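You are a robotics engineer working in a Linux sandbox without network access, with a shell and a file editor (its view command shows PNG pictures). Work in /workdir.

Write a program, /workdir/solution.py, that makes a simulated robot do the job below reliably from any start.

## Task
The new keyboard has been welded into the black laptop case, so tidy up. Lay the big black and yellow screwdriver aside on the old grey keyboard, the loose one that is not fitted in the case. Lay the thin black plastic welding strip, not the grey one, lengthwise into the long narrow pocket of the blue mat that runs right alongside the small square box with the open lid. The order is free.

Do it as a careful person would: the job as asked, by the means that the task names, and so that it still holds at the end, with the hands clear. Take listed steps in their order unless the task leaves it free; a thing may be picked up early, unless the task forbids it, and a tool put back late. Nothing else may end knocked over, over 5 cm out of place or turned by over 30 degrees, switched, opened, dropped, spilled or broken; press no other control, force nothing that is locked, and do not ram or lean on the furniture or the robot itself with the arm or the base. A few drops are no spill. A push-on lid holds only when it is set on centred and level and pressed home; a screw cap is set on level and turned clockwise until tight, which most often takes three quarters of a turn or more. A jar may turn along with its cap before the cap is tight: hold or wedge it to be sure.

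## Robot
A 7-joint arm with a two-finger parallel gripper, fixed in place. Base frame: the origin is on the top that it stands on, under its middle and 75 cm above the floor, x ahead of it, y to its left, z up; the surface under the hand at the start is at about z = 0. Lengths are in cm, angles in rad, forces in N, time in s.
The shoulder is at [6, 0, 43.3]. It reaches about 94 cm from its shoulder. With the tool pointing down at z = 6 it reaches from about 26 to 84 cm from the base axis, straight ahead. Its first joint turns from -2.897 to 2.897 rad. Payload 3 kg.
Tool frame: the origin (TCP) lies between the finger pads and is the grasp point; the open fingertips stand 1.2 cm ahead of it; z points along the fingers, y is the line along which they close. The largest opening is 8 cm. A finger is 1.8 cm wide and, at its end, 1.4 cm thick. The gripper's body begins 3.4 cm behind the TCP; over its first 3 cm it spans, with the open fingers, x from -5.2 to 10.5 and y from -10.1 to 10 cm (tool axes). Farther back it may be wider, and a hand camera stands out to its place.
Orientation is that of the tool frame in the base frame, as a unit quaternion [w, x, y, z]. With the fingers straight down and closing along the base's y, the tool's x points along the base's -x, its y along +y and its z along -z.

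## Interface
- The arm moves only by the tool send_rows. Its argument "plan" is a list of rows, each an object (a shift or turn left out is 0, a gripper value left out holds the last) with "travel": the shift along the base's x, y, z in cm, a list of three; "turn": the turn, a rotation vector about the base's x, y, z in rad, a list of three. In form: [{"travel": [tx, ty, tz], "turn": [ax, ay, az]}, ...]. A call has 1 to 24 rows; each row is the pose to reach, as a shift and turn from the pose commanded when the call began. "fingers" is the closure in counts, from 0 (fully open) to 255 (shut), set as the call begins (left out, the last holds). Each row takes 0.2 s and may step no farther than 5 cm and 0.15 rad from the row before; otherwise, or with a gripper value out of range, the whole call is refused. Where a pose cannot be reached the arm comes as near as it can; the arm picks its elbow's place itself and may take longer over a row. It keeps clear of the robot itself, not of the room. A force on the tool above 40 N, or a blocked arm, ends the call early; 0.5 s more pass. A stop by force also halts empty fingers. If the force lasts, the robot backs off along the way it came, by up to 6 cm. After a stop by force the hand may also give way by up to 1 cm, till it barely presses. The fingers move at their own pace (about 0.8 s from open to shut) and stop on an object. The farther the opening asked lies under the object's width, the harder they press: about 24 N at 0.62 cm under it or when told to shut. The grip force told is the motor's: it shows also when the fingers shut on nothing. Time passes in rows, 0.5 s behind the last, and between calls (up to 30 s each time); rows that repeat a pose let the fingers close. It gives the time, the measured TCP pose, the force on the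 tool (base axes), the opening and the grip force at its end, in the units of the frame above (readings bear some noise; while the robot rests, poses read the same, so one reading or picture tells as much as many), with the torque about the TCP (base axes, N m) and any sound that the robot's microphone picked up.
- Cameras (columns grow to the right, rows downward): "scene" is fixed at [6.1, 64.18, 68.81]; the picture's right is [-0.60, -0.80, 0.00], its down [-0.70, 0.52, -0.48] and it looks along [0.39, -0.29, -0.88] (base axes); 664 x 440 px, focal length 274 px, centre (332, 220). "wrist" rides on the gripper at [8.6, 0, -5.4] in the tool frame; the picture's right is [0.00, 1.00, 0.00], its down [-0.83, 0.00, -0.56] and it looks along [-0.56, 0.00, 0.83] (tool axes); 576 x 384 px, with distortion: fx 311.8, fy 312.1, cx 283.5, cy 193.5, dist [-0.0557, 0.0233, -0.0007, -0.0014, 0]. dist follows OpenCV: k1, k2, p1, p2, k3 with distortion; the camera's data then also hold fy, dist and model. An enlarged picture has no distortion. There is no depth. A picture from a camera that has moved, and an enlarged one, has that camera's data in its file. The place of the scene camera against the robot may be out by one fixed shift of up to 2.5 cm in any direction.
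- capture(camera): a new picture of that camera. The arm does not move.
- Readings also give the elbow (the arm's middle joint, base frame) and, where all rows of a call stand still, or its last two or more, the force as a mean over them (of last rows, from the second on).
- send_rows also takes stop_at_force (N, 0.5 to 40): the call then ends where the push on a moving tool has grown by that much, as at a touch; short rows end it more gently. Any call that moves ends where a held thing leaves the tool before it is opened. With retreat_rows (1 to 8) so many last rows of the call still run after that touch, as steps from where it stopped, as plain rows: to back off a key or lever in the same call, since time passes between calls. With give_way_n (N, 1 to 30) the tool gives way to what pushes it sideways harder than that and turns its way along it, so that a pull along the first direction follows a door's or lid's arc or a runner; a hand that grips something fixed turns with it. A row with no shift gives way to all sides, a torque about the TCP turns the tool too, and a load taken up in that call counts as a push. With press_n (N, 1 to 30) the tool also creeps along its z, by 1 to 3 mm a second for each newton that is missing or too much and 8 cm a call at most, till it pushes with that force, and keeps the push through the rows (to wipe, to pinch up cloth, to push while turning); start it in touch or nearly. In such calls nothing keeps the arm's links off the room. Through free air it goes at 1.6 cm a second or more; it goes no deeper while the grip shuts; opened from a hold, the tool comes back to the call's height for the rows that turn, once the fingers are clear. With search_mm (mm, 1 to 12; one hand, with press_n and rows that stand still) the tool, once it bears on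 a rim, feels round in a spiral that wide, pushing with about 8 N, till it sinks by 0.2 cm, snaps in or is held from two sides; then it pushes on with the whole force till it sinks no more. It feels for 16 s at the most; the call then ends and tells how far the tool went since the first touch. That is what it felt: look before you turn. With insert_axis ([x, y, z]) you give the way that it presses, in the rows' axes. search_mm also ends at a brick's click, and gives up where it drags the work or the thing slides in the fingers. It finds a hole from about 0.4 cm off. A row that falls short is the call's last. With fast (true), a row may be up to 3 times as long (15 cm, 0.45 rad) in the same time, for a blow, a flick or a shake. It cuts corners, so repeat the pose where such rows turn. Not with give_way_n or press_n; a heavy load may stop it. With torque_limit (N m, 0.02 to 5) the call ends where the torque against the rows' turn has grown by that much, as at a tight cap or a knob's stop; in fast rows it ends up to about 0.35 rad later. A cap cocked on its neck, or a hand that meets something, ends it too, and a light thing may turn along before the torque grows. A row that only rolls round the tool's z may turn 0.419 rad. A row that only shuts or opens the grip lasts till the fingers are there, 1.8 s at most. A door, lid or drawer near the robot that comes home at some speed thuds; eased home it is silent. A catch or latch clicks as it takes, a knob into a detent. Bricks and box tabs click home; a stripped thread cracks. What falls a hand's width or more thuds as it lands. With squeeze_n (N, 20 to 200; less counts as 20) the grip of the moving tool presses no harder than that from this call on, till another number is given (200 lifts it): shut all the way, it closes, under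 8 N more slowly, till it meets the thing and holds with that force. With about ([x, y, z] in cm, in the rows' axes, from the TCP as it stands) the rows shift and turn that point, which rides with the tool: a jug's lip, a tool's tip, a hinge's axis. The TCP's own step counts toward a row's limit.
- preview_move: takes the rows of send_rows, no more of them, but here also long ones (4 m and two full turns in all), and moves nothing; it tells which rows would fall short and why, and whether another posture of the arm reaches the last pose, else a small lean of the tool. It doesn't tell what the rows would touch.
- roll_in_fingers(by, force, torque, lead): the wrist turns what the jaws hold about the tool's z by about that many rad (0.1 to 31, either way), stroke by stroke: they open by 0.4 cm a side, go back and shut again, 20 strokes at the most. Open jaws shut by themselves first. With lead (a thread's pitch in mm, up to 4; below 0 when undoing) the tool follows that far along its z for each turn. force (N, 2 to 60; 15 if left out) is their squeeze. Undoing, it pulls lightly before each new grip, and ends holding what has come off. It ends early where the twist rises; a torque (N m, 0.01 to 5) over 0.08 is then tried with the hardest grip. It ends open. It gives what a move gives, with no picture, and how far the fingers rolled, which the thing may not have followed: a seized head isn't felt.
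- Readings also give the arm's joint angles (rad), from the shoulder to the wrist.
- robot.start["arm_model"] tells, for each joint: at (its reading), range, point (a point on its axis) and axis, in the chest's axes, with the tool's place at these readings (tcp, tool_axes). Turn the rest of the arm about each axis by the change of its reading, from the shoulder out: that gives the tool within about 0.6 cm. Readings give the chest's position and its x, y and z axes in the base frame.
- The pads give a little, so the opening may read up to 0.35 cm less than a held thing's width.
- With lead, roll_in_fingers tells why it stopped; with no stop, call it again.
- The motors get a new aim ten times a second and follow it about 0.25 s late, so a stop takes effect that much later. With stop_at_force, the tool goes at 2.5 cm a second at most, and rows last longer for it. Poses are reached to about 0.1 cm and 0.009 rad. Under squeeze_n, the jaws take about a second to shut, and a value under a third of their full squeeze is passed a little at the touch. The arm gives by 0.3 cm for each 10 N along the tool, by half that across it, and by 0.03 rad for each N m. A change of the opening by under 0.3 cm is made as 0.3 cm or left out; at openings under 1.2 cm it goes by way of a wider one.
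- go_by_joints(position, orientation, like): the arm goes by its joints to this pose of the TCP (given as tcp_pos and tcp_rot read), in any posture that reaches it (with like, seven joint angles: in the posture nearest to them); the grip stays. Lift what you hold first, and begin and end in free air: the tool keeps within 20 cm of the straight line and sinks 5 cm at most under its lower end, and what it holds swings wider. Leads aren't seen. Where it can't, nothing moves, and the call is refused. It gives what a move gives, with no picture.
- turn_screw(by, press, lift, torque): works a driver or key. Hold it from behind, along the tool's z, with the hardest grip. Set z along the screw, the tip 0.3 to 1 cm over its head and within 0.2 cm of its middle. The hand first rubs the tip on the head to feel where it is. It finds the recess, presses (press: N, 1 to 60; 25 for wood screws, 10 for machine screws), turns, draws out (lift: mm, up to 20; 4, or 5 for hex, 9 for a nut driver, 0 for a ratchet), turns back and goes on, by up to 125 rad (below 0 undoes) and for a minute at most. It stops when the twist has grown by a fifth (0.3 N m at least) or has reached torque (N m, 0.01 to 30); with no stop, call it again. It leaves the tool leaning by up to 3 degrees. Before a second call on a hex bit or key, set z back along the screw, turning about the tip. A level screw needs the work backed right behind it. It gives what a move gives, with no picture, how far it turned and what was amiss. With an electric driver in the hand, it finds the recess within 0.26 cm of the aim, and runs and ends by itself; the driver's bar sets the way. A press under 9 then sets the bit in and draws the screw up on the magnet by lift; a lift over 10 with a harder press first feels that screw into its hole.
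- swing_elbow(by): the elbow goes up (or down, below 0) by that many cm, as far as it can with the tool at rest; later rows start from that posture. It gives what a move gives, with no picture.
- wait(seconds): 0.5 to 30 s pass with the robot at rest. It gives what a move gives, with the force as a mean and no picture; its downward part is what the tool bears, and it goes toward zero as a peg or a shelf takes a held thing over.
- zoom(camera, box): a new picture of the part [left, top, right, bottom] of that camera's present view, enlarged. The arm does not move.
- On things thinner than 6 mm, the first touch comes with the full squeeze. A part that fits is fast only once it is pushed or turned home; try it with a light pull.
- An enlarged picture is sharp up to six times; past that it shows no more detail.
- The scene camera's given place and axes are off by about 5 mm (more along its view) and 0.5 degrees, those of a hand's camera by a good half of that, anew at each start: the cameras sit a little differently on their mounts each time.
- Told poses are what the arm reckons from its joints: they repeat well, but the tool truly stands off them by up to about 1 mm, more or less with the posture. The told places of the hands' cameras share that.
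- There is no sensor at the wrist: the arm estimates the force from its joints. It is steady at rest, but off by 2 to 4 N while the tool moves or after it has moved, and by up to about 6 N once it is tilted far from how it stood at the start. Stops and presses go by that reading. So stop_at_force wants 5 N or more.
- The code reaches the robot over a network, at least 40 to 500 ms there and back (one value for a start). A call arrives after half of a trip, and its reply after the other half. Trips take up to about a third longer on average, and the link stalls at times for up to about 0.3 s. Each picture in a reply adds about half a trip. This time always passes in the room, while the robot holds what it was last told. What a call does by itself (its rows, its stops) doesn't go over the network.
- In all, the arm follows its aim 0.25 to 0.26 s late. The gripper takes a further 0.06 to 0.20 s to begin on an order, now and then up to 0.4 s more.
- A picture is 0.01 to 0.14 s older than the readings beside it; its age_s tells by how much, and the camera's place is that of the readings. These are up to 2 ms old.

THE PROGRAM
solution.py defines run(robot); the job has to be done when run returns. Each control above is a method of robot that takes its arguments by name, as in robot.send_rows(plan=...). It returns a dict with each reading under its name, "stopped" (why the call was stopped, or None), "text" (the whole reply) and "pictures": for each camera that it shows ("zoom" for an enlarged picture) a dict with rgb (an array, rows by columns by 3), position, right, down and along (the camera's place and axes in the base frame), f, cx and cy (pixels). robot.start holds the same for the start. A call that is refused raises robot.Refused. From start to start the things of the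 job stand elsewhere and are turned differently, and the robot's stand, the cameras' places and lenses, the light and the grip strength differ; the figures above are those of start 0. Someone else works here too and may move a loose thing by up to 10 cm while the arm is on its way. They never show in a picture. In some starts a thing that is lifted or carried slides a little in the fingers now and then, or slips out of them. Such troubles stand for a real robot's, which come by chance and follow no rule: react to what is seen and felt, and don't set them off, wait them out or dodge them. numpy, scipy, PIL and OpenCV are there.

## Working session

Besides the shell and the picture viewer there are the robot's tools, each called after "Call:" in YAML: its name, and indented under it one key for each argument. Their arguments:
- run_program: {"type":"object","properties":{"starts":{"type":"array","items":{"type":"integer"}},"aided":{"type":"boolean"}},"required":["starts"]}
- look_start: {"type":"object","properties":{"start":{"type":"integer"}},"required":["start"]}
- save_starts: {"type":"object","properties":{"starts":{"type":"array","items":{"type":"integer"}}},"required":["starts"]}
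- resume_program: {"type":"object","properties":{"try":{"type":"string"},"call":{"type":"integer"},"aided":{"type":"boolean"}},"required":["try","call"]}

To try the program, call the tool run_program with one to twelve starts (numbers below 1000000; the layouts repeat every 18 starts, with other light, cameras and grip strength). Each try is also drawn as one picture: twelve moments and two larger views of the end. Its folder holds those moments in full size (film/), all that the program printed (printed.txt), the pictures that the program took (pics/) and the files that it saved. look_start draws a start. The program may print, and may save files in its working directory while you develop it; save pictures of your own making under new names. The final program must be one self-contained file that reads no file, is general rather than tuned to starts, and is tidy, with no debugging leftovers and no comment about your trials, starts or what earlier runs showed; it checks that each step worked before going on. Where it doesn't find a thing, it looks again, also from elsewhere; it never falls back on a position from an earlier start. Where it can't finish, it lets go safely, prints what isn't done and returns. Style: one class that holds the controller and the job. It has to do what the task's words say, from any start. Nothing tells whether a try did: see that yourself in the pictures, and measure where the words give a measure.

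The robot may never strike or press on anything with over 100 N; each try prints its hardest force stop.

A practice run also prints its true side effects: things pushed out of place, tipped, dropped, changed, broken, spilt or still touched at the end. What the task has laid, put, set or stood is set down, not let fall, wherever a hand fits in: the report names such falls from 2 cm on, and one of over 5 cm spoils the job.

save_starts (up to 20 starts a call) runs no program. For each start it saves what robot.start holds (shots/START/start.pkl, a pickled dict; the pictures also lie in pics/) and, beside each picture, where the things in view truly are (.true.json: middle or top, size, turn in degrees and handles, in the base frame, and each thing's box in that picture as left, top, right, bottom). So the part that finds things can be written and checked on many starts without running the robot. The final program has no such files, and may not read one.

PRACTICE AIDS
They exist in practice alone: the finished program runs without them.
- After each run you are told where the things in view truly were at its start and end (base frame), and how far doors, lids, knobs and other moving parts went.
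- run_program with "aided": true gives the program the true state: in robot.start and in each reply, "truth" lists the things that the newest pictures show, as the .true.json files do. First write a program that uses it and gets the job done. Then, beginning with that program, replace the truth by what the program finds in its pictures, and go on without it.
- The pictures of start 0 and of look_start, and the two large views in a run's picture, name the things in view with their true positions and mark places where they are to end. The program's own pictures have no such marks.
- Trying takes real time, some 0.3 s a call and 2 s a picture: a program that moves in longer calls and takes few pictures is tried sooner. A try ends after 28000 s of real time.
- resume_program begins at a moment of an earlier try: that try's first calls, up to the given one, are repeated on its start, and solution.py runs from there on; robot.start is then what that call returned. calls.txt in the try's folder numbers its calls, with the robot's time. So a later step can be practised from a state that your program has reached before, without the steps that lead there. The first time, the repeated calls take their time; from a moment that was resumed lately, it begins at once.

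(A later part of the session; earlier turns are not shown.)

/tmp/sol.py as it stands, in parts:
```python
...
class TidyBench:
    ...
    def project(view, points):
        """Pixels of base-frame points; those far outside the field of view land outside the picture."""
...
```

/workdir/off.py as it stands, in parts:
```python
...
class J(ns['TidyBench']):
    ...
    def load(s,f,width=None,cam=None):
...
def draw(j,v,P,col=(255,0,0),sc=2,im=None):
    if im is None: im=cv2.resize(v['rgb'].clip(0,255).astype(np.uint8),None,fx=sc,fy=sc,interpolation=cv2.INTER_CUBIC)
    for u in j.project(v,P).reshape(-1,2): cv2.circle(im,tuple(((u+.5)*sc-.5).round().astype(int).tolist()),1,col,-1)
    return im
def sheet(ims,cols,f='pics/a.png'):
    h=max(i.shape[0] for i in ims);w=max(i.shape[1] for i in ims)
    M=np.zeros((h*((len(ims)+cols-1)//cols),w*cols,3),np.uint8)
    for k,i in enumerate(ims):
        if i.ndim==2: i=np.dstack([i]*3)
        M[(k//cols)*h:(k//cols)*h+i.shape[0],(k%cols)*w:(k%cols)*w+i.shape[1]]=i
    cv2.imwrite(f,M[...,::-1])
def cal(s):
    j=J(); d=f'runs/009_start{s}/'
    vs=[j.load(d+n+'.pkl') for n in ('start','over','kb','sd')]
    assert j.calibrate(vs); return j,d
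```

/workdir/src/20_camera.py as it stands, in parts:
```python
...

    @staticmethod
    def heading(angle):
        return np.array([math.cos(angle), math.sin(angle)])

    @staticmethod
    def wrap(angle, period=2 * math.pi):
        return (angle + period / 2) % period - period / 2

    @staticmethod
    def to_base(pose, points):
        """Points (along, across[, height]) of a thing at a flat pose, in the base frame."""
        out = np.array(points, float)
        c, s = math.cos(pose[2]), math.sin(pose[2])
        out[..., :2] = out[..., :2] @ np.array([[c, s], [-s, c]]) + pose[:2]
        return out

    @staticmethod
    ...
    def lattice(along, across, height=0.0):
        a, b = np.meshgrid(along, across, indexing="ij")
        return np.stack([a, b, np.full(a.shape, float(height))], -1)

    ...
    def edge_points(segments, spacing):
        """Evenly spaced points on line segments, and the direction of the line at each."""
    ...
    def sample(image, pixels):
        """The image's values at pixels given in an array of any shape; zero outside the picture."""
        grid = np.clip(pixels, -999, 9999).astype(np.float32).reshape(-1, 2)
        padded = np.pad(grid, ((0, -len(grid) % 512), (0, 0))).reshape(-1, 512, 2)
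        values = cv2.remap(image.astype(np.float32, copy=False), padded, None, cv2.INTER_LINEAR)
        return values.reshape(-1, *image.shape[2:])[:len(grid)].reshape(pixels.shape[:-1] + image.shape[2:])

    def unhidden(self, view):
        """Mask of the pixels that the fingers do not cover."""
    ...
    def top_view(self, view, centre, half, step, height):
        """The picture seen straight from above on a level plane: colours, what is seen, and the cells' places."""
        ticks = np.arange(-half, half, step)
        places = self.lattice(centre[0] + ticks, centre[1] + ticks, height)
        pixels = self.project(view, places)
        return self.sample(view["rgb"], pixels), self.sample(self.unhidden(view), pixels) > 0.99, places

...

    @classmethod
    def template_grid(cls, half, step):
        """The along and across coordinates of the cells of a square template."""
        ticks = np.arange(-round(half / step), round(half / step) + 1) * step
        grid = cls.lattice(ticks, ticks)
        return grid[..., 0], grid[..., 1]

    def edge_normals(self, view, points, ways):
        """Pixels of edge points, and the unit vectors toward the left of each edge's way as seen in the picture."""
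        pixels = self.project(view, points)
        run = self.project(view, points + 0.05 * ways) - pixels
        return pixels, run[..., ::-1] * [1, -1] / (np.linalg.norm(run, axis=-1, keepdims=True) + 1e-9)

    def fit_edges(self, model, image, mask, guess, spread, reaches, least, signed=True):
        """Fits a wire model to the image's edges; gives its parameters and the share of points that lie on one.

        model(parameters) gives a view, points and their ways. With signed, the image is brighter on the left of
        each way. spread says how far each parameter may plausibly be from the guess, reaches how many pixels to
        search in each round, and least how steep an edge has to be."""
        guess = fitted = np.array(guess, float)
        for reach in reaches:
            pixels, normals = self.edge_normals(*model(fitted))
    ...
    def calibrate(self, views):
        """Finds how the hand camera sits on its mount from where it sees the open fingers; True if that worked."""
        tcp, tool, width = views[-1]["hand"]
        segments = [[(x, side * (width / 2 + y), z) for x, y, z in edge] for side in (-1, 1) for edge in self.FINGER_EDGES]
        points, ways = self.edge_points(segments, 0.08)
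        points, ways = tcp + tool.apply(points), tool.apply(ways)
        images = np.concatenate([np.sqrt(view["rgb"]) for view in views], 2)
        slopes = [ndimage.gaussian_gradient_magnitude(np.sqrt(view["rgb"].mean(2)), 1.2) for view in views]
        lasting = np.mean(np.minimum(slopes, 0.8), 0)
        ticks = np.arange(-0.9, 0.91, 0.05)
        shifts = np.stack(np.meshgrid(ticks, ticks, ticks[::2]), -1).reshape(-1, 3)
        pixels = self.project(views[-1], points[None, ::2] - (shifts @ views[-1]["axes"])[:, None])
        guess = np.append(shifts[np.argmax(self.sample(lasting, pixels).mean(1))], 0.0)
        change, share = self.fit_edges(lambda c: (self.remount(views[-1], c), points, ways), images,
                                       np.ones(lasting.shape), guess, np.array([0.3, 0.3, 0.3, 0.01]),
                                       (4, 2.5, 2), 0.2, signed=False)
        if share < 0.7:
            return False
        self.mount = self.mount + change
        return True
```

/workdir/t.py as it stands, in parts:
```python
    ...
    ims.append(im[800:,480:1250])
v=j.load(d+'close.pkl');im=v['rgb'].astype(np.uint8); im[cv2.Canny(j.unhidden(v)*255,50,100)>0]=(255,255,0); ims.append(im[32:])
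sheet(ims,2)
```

View /workdir/pics/a.png

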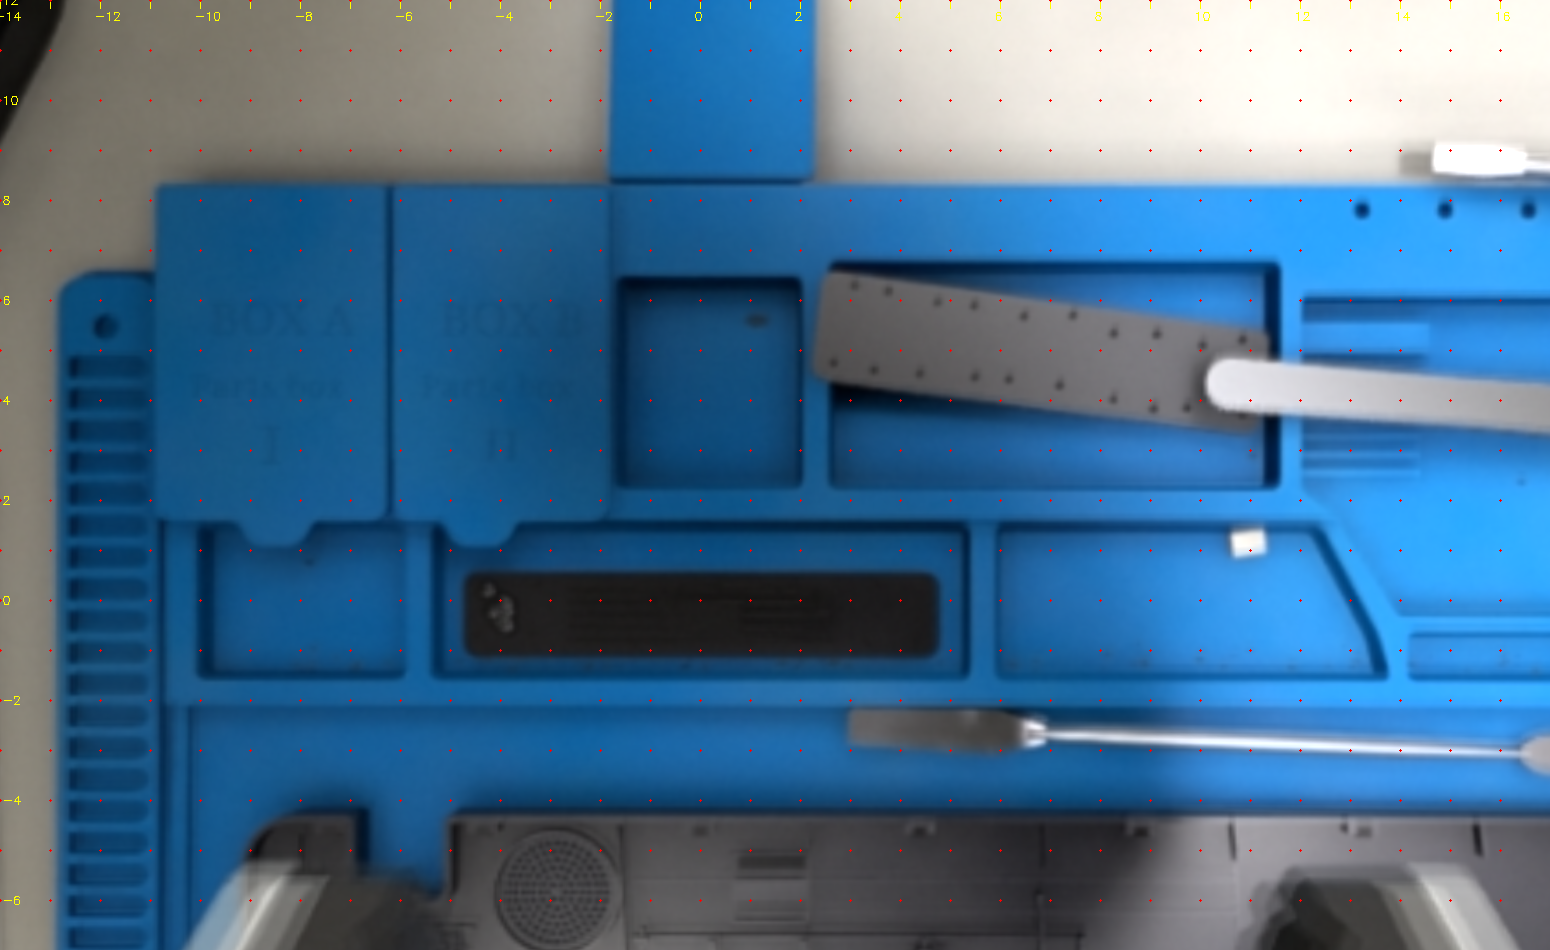

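View /workdir/pics/b.png

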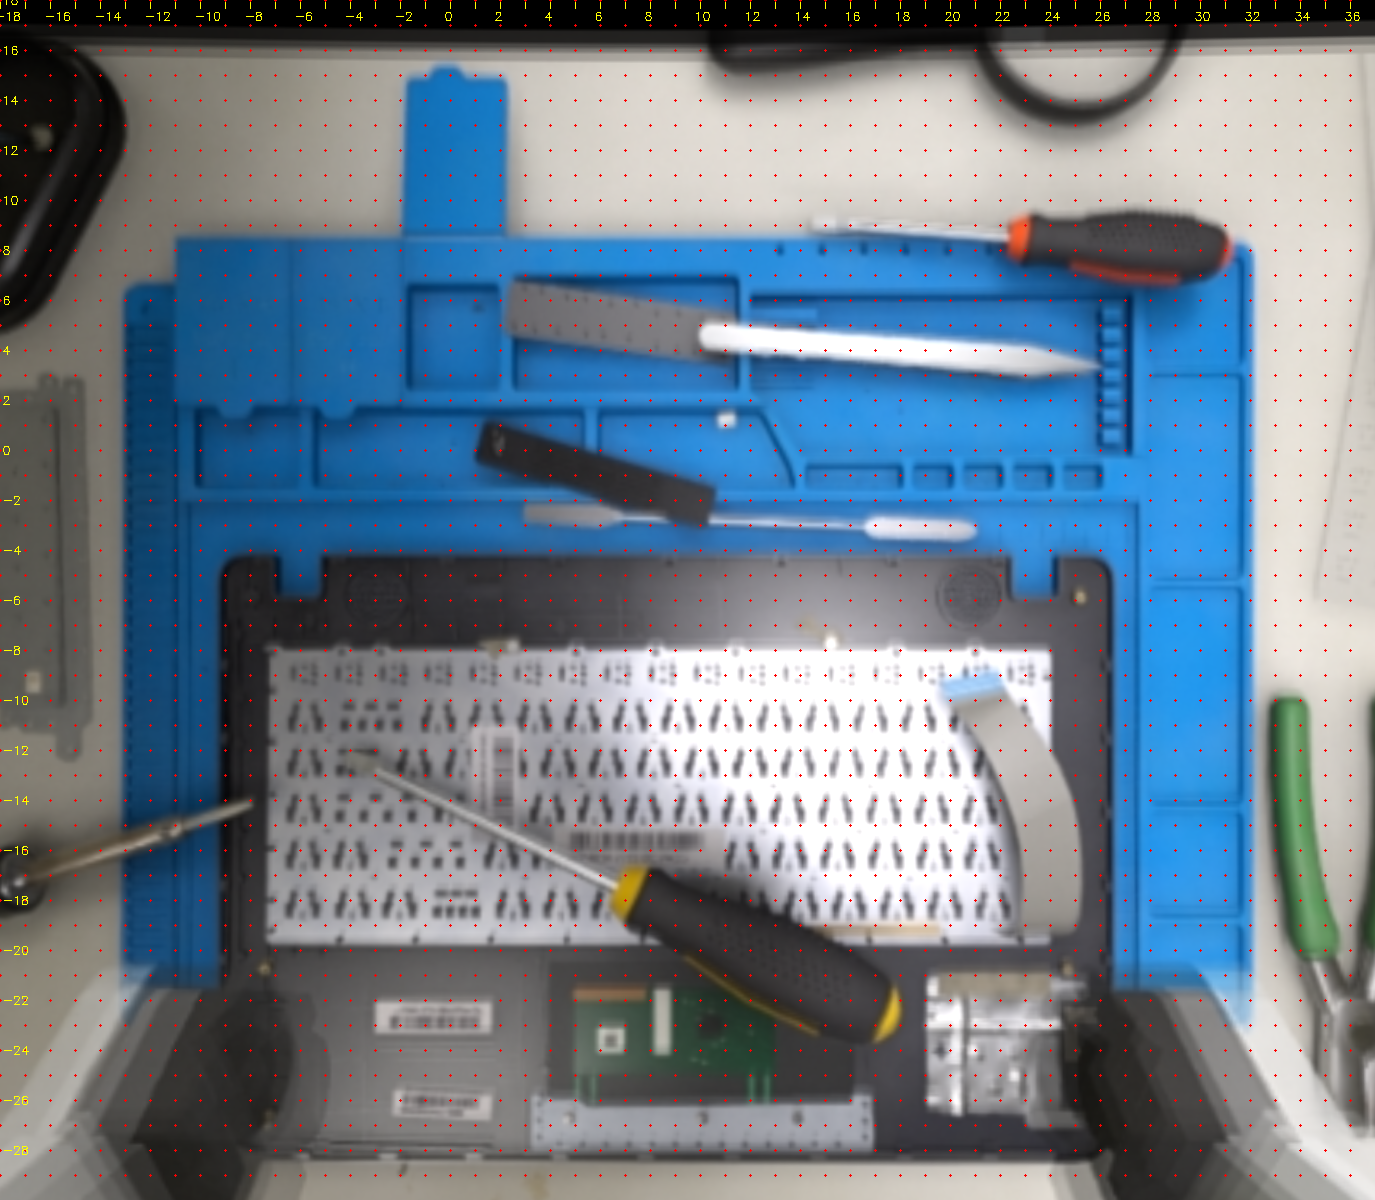

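```bash
cd /workdir; cat > src/10_const.py <<'E'
    # The fingers, in the tool frame, with y counted outward from a pad's face.
    TIP, FINGER_WIDTH, FINGER_DEPTH = 1.2, 1.75, 1.45
    FINGER_EDGES = (((0.88, 0.925, -0.55), (0.81, 0.96, 0.85)), ((0.88, 1.415, -0.55), (0.80, 1.465, 0.8)),
                    ((-0.875, 0.1, -0.6), (-0.875, 0.8, -0.6)), ((0.62, 0.15, 1.09), (0.62, 0.85, 1.09)))
    FINGER_HULLS = (((-0.08, 1.1), (1.6, 1.1), (-0.08, -0.7), (1.6, -0.7)),
                    ((0.7, -0.5), (1.8, -0.5), (2.0, -3.4), (3.3, -3.4)))

    # The mat, from the middle of the long pocket: along the pocket, and across it toward the boxes.
    # A box is (along from, along to, across from, across to, height).
    MAT_PARTS = ((-13.0, 32.1, -23.4, 6.6, 0.2), (-10.85, 32.1, 6.05, 8.3, 0.8), (-1.75, 2.25, 8.3, 14.8, 0.5))
    MAT_RELIEF = ((-10.7, 27.5, -2.1, -1.57, 0.6), (-10.7, -10.05, -23.4, 1.6, 0.6), (-5.9, -5.38, -1.6, 1.6, 0.6),
                  (5.38, 5.92, -1.6, 1.6, 0.6), (12.4, 13.4, -0.3, 1.6, 0.6), (13.2, 27.5, -1.6, -0.3, 0.6),
                  (-10.8, 12.05, 1.57, 8.3, 0.8), (-10.8, -1.8, 1.57, 8.3, 1.0), (-9.2, -7.8, 1.1, 1.6, 1.0),
                  (-5.1, -3.7, 1.1, 1.6, 1.0), (27.3, 32.1, -23.4, 8.3, 0.6))
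    MAT_HOLLOWS = ((-5.38, 5.38, -1.57, 1.57, 0.6), (-10.05, -5.9, -1.57, 1.57, 0.6), (5.92, 12.2, -1.57, 1.57, 0.6),
                   (-1.63, 2.03, 2.27, 6.42, 0.8), (2.6, 11.55, 2.27, 6.73, 0.8))
    POCKET = np.array([5.38, 1.57])
    FLOOR, RIB, BLOCK, CASE = 0.2, 0.6, 0.8, 1.1

    # Half the length and half the width of the flat things.
    KEYBOARD = np.array([15.5, 5.8])
    STRIP = np.array([4.85, 0.9])
    KEYBOARD_TOP, STRIP_THICKNESS = 0.5, 0.2

    # The screwdriver, from its middle toward the butt.
    COLLAR, HANDLE, CAP, HANDLE_RADIUS = (-0.2, 0.9), (1.0, 10.9), (11.0, 11.65), 1.6

E
python - <<'E'
import re
p='/workdir/src/20_camera.py'; s=open(p).read()
s=s.replace('''    @staticmethod
    def best_placement(layers, angles, places):
        """Slides and turns templates over their maps; gives the best flat pose and its score.

        Each layer is a map and a template at the map's scale, with its origin in the middle."""
        best, best_score = None, -np.inf
        for angle in angles:
            score = 0
            for image, template in layers:
                middle = (template.shape[0] - 1) / 2
                turn = cv2.getRotationMatrix2D((middle, middle), math.degrees(angle), 1)
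                turned = cv2.warpAffine(template.astype(np.float32), turn, template.shape)
                score = score + cv2.filter2D(image.astype(np.float32), -1, turned, borderType=cv2.BORDER_CONSTANT)
            cell = np.unravel_index(np.argmax(score), score.shape)
''','''    @staticmethod
    def best_placement(layers, angles, places, allowed=True, combine=np.add.reduce):
        """Slides and turns templates over their maps; gives the best allowed flat pose and its score.

        Each layer is a map and a template at the map's scale, with its origin in the middle."""
        best, best_score = np.zeros(3), -np.inf
        for angle in angles:
            scores = []
            for image, template in layers:
                middle = (template.shape[0] - 1) / 2
                turn = cv2.getRotationMatrix2D((middle, middle), math.degrees(angle), 1)
                turned = cv2.warpAffine(template.astype(np.float32), turn, template.shape)
                scores.append(cv2.filter2D(image.astype(np.float32), -1, turned, borderType=cv2.BORDER_CONSTANT))
            score = np.where(allowed, combine(scores), -np.inf)
            cell = np.unravel_index(np.argmax(score), score.shape)
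''')
s=s.replace('''    @classmethod
    def template_grid(cls, half, step):
        """The along and across coordinates of the cells of a square template."""
        ticks = np.arange(-round(half / step), round(half / step) + 1) * step
        grid = cls.lattice(ticks, ticks)
        return grid[..., 0], grid[..., 1]
''','''    @classmethod
    def template_grid(cls, half, step):
        """The cells of a square template, as points (along, across, 0)."""
        ticks = np.arange(-round(half / step), round(half / step) + 1) * step
        return cls.lattice(ticks, ticks)

    @staticmethod
    def within(points, box, margin=0.0):
        """Which points lie in a box given as (along from, along to, across from, across to)."""
        along, across = points[..., 0], points[..., 1]
        return (along > box[0] - margin) & (along < box[1] + margin) & (across > box[2] - margin) & (across < box[3] + margin)

    @classmethod
    def within_half(cls, points, half, margin=0.0):
        return cls.within(points, (-half[0], half[0], -half[1], half[1]), margin)

    @staticmethod
    def mean_over(cells):
        """The template that takes the mean over these cells."""
        return cells / cells.sum()
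''')
s=s.replace('''        ticks = np.arange(-0.9, 0.91, 0.05)
        shifts = np.stack(np.meshgrid(ticks, ticks, ticks[::2]), -1).reshape(-1, 3)
''','''        ticks = np.arange(-0.9, 0.91, 0.05)
        shifts = np.stack(np.meshgrid(ticks, ticks, np.arange(-1.5, 1.51, 0.1)), -1).reshape(-1, 3)
''')
open(p,'w').write(s)
E
cat > src/30_mat.py <<'E'
    # ------------------------------------------------------------------ the mat

    def on_mat(self, points, margin=0.0):
        return np.any([self.within(points, part, margin) for part in self.MAT_PARTS], 0)

    def spot_mat(self, view, centre, half, step):
        """The rough pose of the mat, from its blue outline with the open lid, or None."""
        rgb, seen, places = self.top_view(view, centre, half, step, self.RIB)
        blue = self.blue(rgb) * seen
        grid = self.template_grid(43, step)
        bare = self.on_mat(grid) & (grid[..., 1] > -4)
        weights = 1.0 * self.on_mat(grid) + bare + 6 * self.within(grid, self.MAT_PARTS[2])
        weights = weights - 3 * (self.on_mat(grid, 7) & ~self.on_mat(grid))
        pose, _ = self.best_placement([(blue, weights)], np.radians(np.arange(0, 360, 6)), places)
        pose, score = self.best_placement([(blue, weights)], pose[2] + np.radians(np.arange(-4, 5)), places)
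        return pose if score * step ** 2 > 350 else None

    def fit_pocket(self, view, guess, slack):
        """The mat's pose from the rims of its hollows, which are lighter than their walls, or None.

        slack is how far off the guess may be."""
        rims = []
        for a0, a1, c0, c1, height in self.MAT_HOLLOWS:
            far = self.BLOCK if height < self.BLOCK else height
            rims += [((a0, c0 + 0.2, height), (a0, c1 - 0.5, height)), ((max(a0, -1.6) + 0.2, c1, far), (a1 - 0.2, c1, far)),
                     ((a1, c1 - 0.5, height), (a1, c0 + 0.2, height)), ((a1 - 0.2, c0, height), (a0 + 0.2, c0, height))]
        del rims[10], rims[5]
        points, ways = self.edge_points(rims, 0.15)
        light = np.log(view["rgb"][..., 1:].mean(2) + 10)
        mask = self.unhidden(view) * (cv2.GaussianBlur(self.blue(view["rgb"]), (0, 0), 1.0) > 0.8)

        def model(pose):
            return view, self.to_base(pose, points), self.to_base((0, 0, pose[2]), ways)

        def evidence(pose):
            pixels, normals = self.edge_normals(*model(pose))
            sides = pixels + normals * np.array([1.5, -1.5])[:, None, None]
            outer, inner = self.sample(light, sides)
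            return np.sum(np.clip(outer - inner, -0.2, 0.2) * (self.sample(mask, sides).min(0) > 0.99))

        pose = np.array(guess, float)
        for span, turn in ((slack, slack / 25), (slack / 4, slack / 100)):
            ticks = np.linspace(-span, span, 11)
            trials = [pose + (x, y, a) for x in ticks for y in ticks for a in (-turn, 0, turn)]
            pose = max(trials, key=evidence)
        pose, share = self.fit_edges(model, light, mask, pose, np.array([0.2, 0.2, 0.02]), (3, 2), 0.02)
        self.dbg = (share, evidence(pose), model(pose)[1])
        return pose if share > 0.5 else None

E
cat > t5.py <<'E'
from off import *
ims=[]
def err(p,P): return None if p is None else [round(float(x),2) for x in (p[0]-P[0],p[1]-P[1],math.degrees(J.wrap(p[2]-math.pi/2)))]
for s in range(18):
    j=J(); v=j.load(f'shots/{s}/start.pkl',cam='wrist'); j.calibrate([v]); v=j.load(f'shots/{s}/start.pkl',cam='wrist'); sc=j.load(f'shots/{s}/start.pkl',cam='scene')
    P=(36.7,-2.7 if s in(1,3,7,8) else 2.3); t=time.time()
    print(s,err(j.spot_mat(sc,(35,0),70,1.0),P),err(j.spot_mat(v,(35,0),70,1.0),P),round(time.time()-t,1))
for s in (1,2,3,4,5,10):
    j,d=cal(s); v=j.load(d+'over.pkl'); P=v['truth']['long mat pocket']['top']; t=time.time()
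    p=j.spot_mat(v,(40,10),36,0.4); print(s,'over',err(p,P),round(time.time()-t,1))
    p=j.fit_pocket(v,p,0.8); print('   fit',err(p,P),np.round(j.dbg[:2],2))
    for n,w in (('close',8),('s_hi',2.27),('s_hover',2.27),('s_over',1.66),('s_down',1.66),('end',8)):
        v=j.load(d+n+'.pkl',w); t=time.time(); q=j.fit_pocket(v,p,0.5); print('  ',n,err(q,v['truth'].get('long mat pocket',{'top':P})['top']),np.round(j.dbg[:2],2),round(time.time()-t,1))
        if s in (2,10) and n in('close','s_hover','s_over'): ims.append(draw(j,v,j.dbg[2],sc=1.4))
sheet(ims,2)
E
python t5.py
```

```text
0 [-0.7, -1.3, 0.0] [10.3, 32.7, 162.0] 0.2
1 [0.3, -3.3, 0.0] None 0.2
2 [-0.7, -1.3, 0.0] [0.3, 0.7, 0.0] 0.2
3 [0.3, -0.3, 0.0] None 0.2
4 [-0.7, 0.7, 0.0] [1.3, 20.7, -53.0] 0.2
5 [0.3, -2.3, 0.0] None 0.2
6 [2.3, -1.3, 0.0] None 0.2
7 [1.3, -0.3, 0.0] None 0.2
8 [0.3, -1.3, 0.0] None 0.2
9 [-0.7, -3.3, 0.0] [7.3, -0.3, 0.0] 0.2
10 [-2.7, 1.7, 0.0] [1.3, 20.7, -53.0] 0.2
11 [-1.7, -1.3, 0.0] [-0.7, -0.3, 0.0] 0.2
12 [1.3, -0.3, 0.0] [1.3, 20.7, -53.0] 0.2
13 [2.3, -4.3, 0.0] [9.3, 33.7, 157.0] 0.2
14 [0.3, -1.3, 0.0] [7.3, 31.7, 165.0] 0.2
15 [0.3, -1.3, 0.0] None 0.2
16 [0.3, -1.3, 0.0] None 0.2
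17 [-1.7, 0.7, 0.0] None 0.2
1 over [-0.3, -0.1, 0.0] 0.2
   fit [-0.24, -0.02, 0.1] [ 1.   70.83]
   close [-0.11, 0.05, 0.05] [ 0.94 89.05] 0.2
   s_hi [0.02, 0.24, 0.22] [ 0.74 59.57] 0.2
   s_hover [0.04, 0.3, 0.33] [ 0.55 41.24] 0.2
   s_over [-0.04, 0.28, 0.1] [ 0.64 30.88] 0.2
   s_down [-0.04, 0.27, 0.08] [ 0.76 31.21] 0.2
   end [-0.11, 0.03, 0.09] [ 0.95 99.34] 0.2
2 over [-0.3, 0.1, 0.0] 0.2
   fit [0.05, -0.04, 0.22] [ 0.98 69.38]
   close [0.07, -0.05, 0.11] [ 0.93 83.86] 0.2
   s_hi [0.2, 0.0, 0.28] [ 0.75 57.47] 0.2
   s_hover [0.18, 0.04, 0.12] [ 0.53 34.95] 0.2
   s_over [0.23, 0.04, 0.32] [ 0.57 32.6 ] 0.2
   s_down [0.23, -0.0, 0.2] [ 0.59 30.91] 0.2
   end [0.04, -0.04, 0.01] [ 0.96 99.84] 0.2
3 over [-0.3, -0.1, 0.0] 0.2
   fit [-0.06, -0.11, 0.05] [ 1.   78.77]
   close [0.03, -0.01, 0.05] [ 0.91 86.81] 0.2
   s_hi [-0.06, -0.05, 0.12] [ 0.77 57.65] 0.2
   s_hover [-0.05, 0.02, 0.31] [ 0.55 38.37] 0.2
   s_over [-0.02, -0.11, -0.05] [ 0.62 35.65] 0.2
   s_down [-0.06, -0.08, -0.07] [ 0.67 33.52] 0.2
   end [0.03, -0.02, -0.01] [ 0.94 97.91] 0.2
4 over [-0.3, 0.1, 0.0] 0.2
   fit [-0.05, -0.08, 0.08] [ 0.98 74.17]
   close [0.04, -0.09, 0.04] [ 0.89 80.45] 0.2
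   s_hi [0.17, 0.04, 0.3] [ 0.69 59.05] 0.2
   s_hover None [ 0.42 38.55] 0.2
   s_over None [ 0.45 27.72] 0.2
   s_down [0.23, 0.0, 0.13] [ 0.53 23.06] 0.2
   end [0.03, -0.08, -0.11] [ 0.95 97.86] 0.2
5 over [-0.3, 0.1, 0.0] 0.2
   fit [-0.1, 0.04, 0.26] [ 0.98 70.82]
   close [-0.04, 0.0, 0.04] [ 0.99 86.63] 0.2
   s_hi [0.05, 0.11, 0.28] [ 0.82 63.67] 0.2
   s_hover [0.1, 0.2, 0.57] [ 0.65 44.46] 0.2
   s_over [0.04, 0.17, 0.32] [ 0.72 34.39] 0.2
   s_down [0.04, 0.18, 0.31] [ 0.66 28.05] 0.2
   end None [ 0.28 18.49] 0.2
10 over [-0.3, 0.1, 0.0] 0.2
   fit [0.05, -0.03, 0.07] [ 0.99 73.43]
   close [0.02, -0.0, 0.02] [ 0.93 85.16] 0.2
   s_hi [0.14, 0.08, 0.14] [ 0.71 62.1 ] 0.2
   s_hover [0.15, 0.12, 0.32] [ 0.51 42.34] 0.2
   s_over [0.15, 0.08, 0.09] [ 0.63 33.77] 0.2
   s_down [0.15, 0.11, 0.08] [ 0.6  29.88] 0.2
   end [0.03, -0.0, -0.01] [  1.   101.21] 0.2
```

View /workdir/pics/a.png

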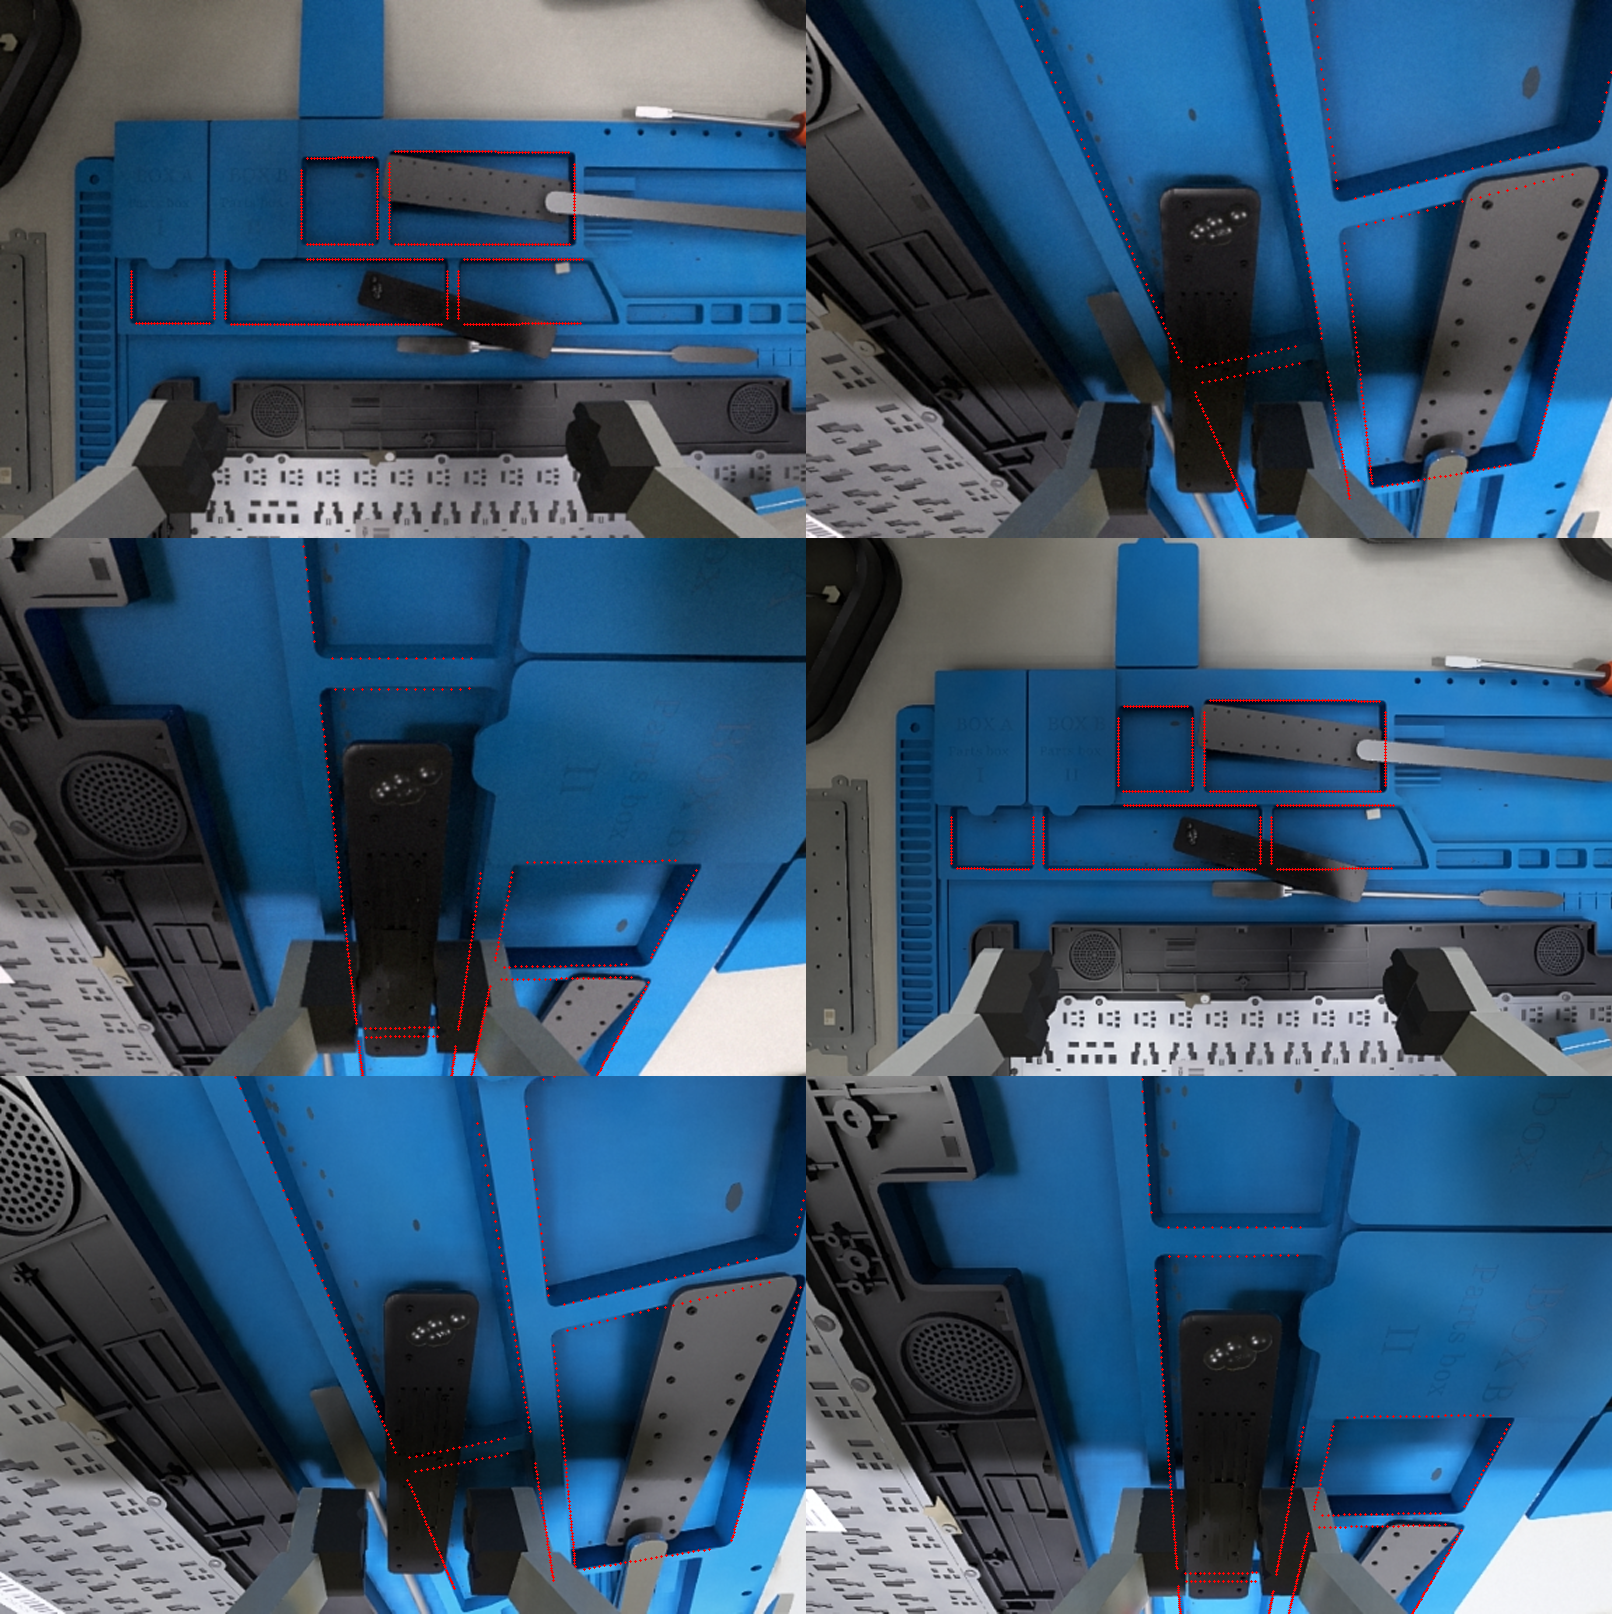

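```bash
cd /workdir; python - <<'E'
p='/workdir/src/30_mat.py'; s=open(p).read()
s=s.replace('''            return view, self.to_base(pose, points), self.to_base((0, 0, pose[2]), ways)
''','''            return view, self.to_base(pose, points + (0, 0, pose[3])), self.to_base((0, 0, pose[2]), ways)
''')
s=s.replace('pose = np.array(guess, float)','pose = np.append(guess[:3], 0.0)').replace('pose + (x, y, a)','pose + (x, y, a, 0)').replace('np.array([0.2, 0.2, 0.02]), (3, 2), 0.02','np.array([0.2, 0.2, 0.02, 0.15]), (5, 3, 2), 0.02')
open(p,'w').write(s)
E
sed -i 's/math.degrees(J.wrap(p\[2\]-math.pi\/2)))\]/math.degrees(J.wrap(p[2]-math.pi\/2)),*p[3:])]/; s/^for s in range(18)/for s in range(0)/' t5.py; python t5.py
```

```text
1 over [-0.3, -0.1, 0.0] 0.2
   fit [-0.19, 0.04, 0.04, 0.22] [ 1.   70.87]
   close [-0.11, 0.04, 0.06, -0.01] [ 0.94 88.37] 0.2
   s_hi [-0.01, 0.18, -0.17, 0.11] [ 0.8  63.03] 0.2
   s_hover [-0.01, 0.21, -0.34, 0.09] [ 0.57 44.74] 0.2
   s_over [-0.03, 0.26, 0.0, 0.04] [ 0.82 34.92] 0.2
   s_down [-0.04, 0.27, 0.08, -0.01] [ 0.73 30.48] 0.2
   end [-0.11, 0.04, 0.09, 0.03] [ 0.95 99.35] 0.2
2 over [-0.3, 0.1, 0.0] 0.2
   fit [0.12, 0.04, 0.14, 0.26] [ 1.   70.01]
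   close [0.07, -0.05, 0.02, 0.1] [ 0.98 86.08] 0.2
   s_hi [0.19, -0.03, 0.04, 0.07] [ 0.73 58.53] 0.2
   s_hover [0.23, -0.0, 0.05, 0.07] [ 0.51 41.82] 0.2
   s_over [0.24, 0.01, 0.07, 0.07] [ 0.78 33.41] 0.2
   s_down [0.23, -0.01, 0.08, 0.04] [ 0.71 32.63] 0.2
   end [0.03, -0.03, -0.0, 0.09] [  0.96 100.1 ] 0.2
3 over [-0.3, -0.1, 0.0] 0.2
   fit [0.03, -0.01, -0.01, 0.36] [ 1.   80.08]
   close [0.03, 0.0, -0.05, 0.12] [ 0.96 88.16] 0.2
   s_hi [-0.08, -0.1, -0.3, 0.11] [ 0.75 60.7 ] 0.2
   s_hover None [ 0.49 40.95] 0.2
   s_over [-0.02, -0.13, -0.14, 0.05] [ 0.84 38.87] 0.2
   s_down [-0.06, -0.09, -0.14, 0.03] [ 0.82 35.3 ] 0.2
   end [0.02, -0.01, -0.04, 0.12] [ 0.95 99.08] 0.2
4 over [-0.3, 0.1, 0.0] 0.2
   fit [0.03, 0.01, -0.06, 0.32] [ 1.   75.46]
   close [0.03, -0.06, -0.07, 0.17] [ 0.95 83.6 ] 0.2
   s_hi [0.13, -0.05, -0.13, 0.15] [ 0.75 62.34] 0.2
   s_hover [0.18, -0.07, -0.17, 0.17] [ 0.57 47.53] 0.2
   s_over [0.18, -0.05, -0.03, 0.16] [ 0.79 35.03] 0.2
   s_down [0.21, -0.05, -0.01, 0.15] [ 0.76 33.52] 0.2
   end [0.02, -0.06, -0.15, 0.17] [ 1.   99.35] 0.2
5 over [-0.3, 0.1, 0.0] 0.2
   fit [-0.06, 0.09, 0.21, 0.18] [ 0.98 72.3 ]
   close [-0.04, -0.01, 0.06, -0.04] [ 1.   85.75] 0.2
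   s_hi [0.04, 0.07, 0.1, 0.07] [ 0.81 64.69] 0.2
   s_hover [0.05, 0.09, -0.17, 0.11] [ 0.66 50.84] 0.2
   s_over [0.04, 0.15, 0.21, 0.04] [ 0.77 35.79] 0.2
   s_down [0.04, 0.16, 0.26, 0.05] [ 0.8  30.41] 0.2
   end None [ 0.31 19.82] 0.2
10 over [-0.3, 0.1, 0.0] 0.2
   fit [0.12, 0.04, -0.03, 0.28] [ 1.   75.19]
   close [0.02, 0.01, -0.05, 0.1] [ 0.95 87.46] 0.2
   s_hi [0.13, 0.04, -0.14, 0.07] [ 0.68 63.58] 0.2
   s_hover None [ 0.49 39.64] 0.2
   s_over [0.16, 0.06, -0.08, 0.06] [ 0.77 35.66] 0.2
   s_down [0.15, 0.08, -0.02, 0.04] [ 0.66 31.93] 0.2
   end [0.02, 0.01, -0.06, 0.1] [  1.   101.85] 0.2
```

```bash
cd /workdir; cat > t6.py <<'E'
from off import *
from scipy import ndimage
from scipy.optimize import least_squares
H=J.MAT_HOLLOWS
def segs(H,zr,zb):
    r=[]
    for k,(a0,a1,c0,c1) in enumerate(H):
        h=zr if k<3 else zb
        r += [((a0, c0 + 0.2, h), (a0, c1 - 0.5, h)), ((max(a0, -1.6) + 0.2, c1, zb), (a1 - 0.2, c1, zb)),((a1, c1 - 0.5, h), (a1, c0 + 0.2, h)), ((a1 - 0.2, c0, h), (a0 + 0.2, c0, h))]
    return r
S=segs([h[:4] for h in H],0.6,0.8)
pts=[];ways=[];ids=[]
for i,sg in enumerate(S):
    if i in (5,10): continue
    p,w=J.edge_points([sg],0.15); pts.append(p);ways.append(w);ids+= [i]*len(p)
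pts=np.concatenate(pts);ways=np.concatenate(ways);ids=np.array(ids); left=np.stack([-ways[:,1],ways[:,0],0*ways[:,0]],1)
obs=[]
for si,s in enumerate((1,2,3,4,5,10)):
    j,d=cal(s); v=j.load(d+'close.pkl'); P=v['truth']['long mat pocket']['top']; p0=np.array([P[0],P[1],math.pi/2])
    for n,w in (('close',8),('s_hi',2.27),('s_hover',2.27),('s_over',1.66),('end',8)):
        if (s,n)==(5,'end'): continue
        v=j.load(d+n+'.pkl',w); j.fit_pocket(v,p0,0.5); W=j.dbg[2]
        pose=least_squares(lambda q:(j.to_base(q,pts+(0,0,q[3]))-W).ravel(),np.append(p0,0)).x
        px,nm=j.edge_normals(v,W,j.to_base((0,0,pose[2]),ways))
        sh=np.arange(-4,4.01,0.1); L=px[:,None]+sh[:,None]*nm[:,None]
        light=np.log(v['rgb'][...,1:].mean(2)+10); mask=j.unhidden(v)*(cv2.GaussianBlur(j.blue(v['rgb']),(0,0),1.0)>0.8)
        sl=ndimage.gaussian_filter1d(j.sample(light,L),7,axis=1,order=1,mode='nearest')*10
        pk=sl.argmax(1); use=(j.sample(mask,L).min(1)>.99)&(sl.max(1)>0.035)&(pk>5)&(pk<75)
        obs.append((v,pose,use,L[np.arange(len(px)),pk][use],nm[use],si,n))
def res(x,split=False):
    out=[]
    off=x[:20]; dzr,dzb=x[20:22]; dz=x[22:28]
    Pm=pts+left*off[ids][:,None]; Pm[:,2]+=np.where(pts[:,2]<0.7,dzr,dzb)
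    for k,(v,pose,use,f,nm,si,n) in enumerate(obs):
        q=x[28+4*k:32+4*k]
        out.append(((j.project(v,j.to_base(pose[:3]+q[:3],Pm[use]+(0,0,dz[si]+q[3])))-f)*nm).sum(1))
    if split: return out
    return np.concatenate(out+[off*10,dz*30,x[31::4]*60])
r=least_squares(res,np.zeros(28+4*len(obs)),loss='soft_l1',f_scale=0.7)
print('off',r.x[:20].reshape(5,4).round(3),r.x[20:22].round(3),r.x[22:28].round(3))
for o,e,q in zip(obs,res(r.x,True),r.x[28:].reshape(-1,4)): print(o[5],o[6],len(e),np.median(abs(e)).round(2),q[3].round(2),end=' | ')
print()
for n in ('close','s_hi','s_hover','s_over'):
    print(n,[ (i,round(float(np.median(np.concatenate([e[ids[o[2]]==i] for o,e in zip(obs,res(r.x,True)) if o[6]==n]))),1)) for i in range(20) if sum((ids[o[2]]==i).sum() for o in obs if o[6]==n)>10])
E
python t6.py
```

```text
off [[ 0.014  0.043  0.068  0.027]
 [ 0.036 -0.     0.015  0.034]
 [-0.012  0.034  0.     0.008]
 [-0.009  0.043  0.048  0.042]
 [ 0.006  0.027 -0.025  0.044]] [-0.006  0.034] [-0.017 -0.     0.021  0.085 -0.02  -0.01 ]
0 close 430 0.16 -0.06 | 0 s_hi 332 0.13 0.02 | 0 s_hover 293 0.28 0.02 | 0 s_over 164 0.3 -0.0 | 0 end 461 0.17 -0.03 | 1 close 431 0.13 0.01 | 1 s_hi 321 0.12 -0.01 | 1 s_hover 262 0.13 0.0 | 1 s_over 192 0.18 -0.01 | 1 end 495 0.13 -0.0 | 2 close 435 0.11 0.01 | 2 s_hi 318 0.13 -0.01 | 2 s_hover 256 0.2 0.0 | 2 s_over 210 0.31 -0.04 | 2 end 496 0.23 0.02 | 3 close 430 0.11 0.01 | 3 s_hi 333 0.11 -0.02 | 3 s_hover 289 0.11 0.01 | 3 s_over 195 0.16 0.0 | 3 end 496 0.11 -0.0 | 4 close 428 0.13 -0.09 | 4 s_hi 333 0.18 -0.0 | 4 s_hover 294 0.28 0.05 | 4 s_over 189 0.3 -0.0 | 5 close 435 0.12 0.02 | 5 s_hi 335 0.12 -0.02 | 5 s_hover 266 0.15 -0.0 | 5 s_over 188 0.14 -0.01 | 5 end 497 0.13 0.01 | 
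close [(0, 0.1), (1, 0.1), (2, 0.0), (3, 0.0), (4, 0.0), (6, -0.2), (7, 0.1), (8, -0.1), (9, 0.0), (11, -0.0), (12, -1.8), (13, 0.3), (14, -0.3), (15, 0.1), (16, 0.0), (17, -0.1), (18, -0.3), (19, -0.1)]
s_hi [(1, -0.0), (2, 0.0), (3, 0.0), (8, 0.2), (9, -0.1), (11, 0.1), (13, -0.0), (14, -0.0), (15, -0.0), (16, 0.0), (17, -0.0), (18, 0.2), (19, -0.1)]
s_hover [(1, -0.1), (2, -0.1), (3, -0.1), (8, 0.1), (9, 0.0), (11, 0.0), (13, -0.3), (14, -0.1), (15, -0.1), (16, -0.1), (17, 0.1), (18, 0.7), (19, 0.0)]
s_over [(0, -0.1), (1, -0.1), (3, 0.1), (6, 0.1), (7, -0.1), (9, -0.6), (11, 0.0), (12, 1.0), (13, -0.1), (14, 0.7), (15, 0.0), (16, -0.2), (17, 0.1)]
```

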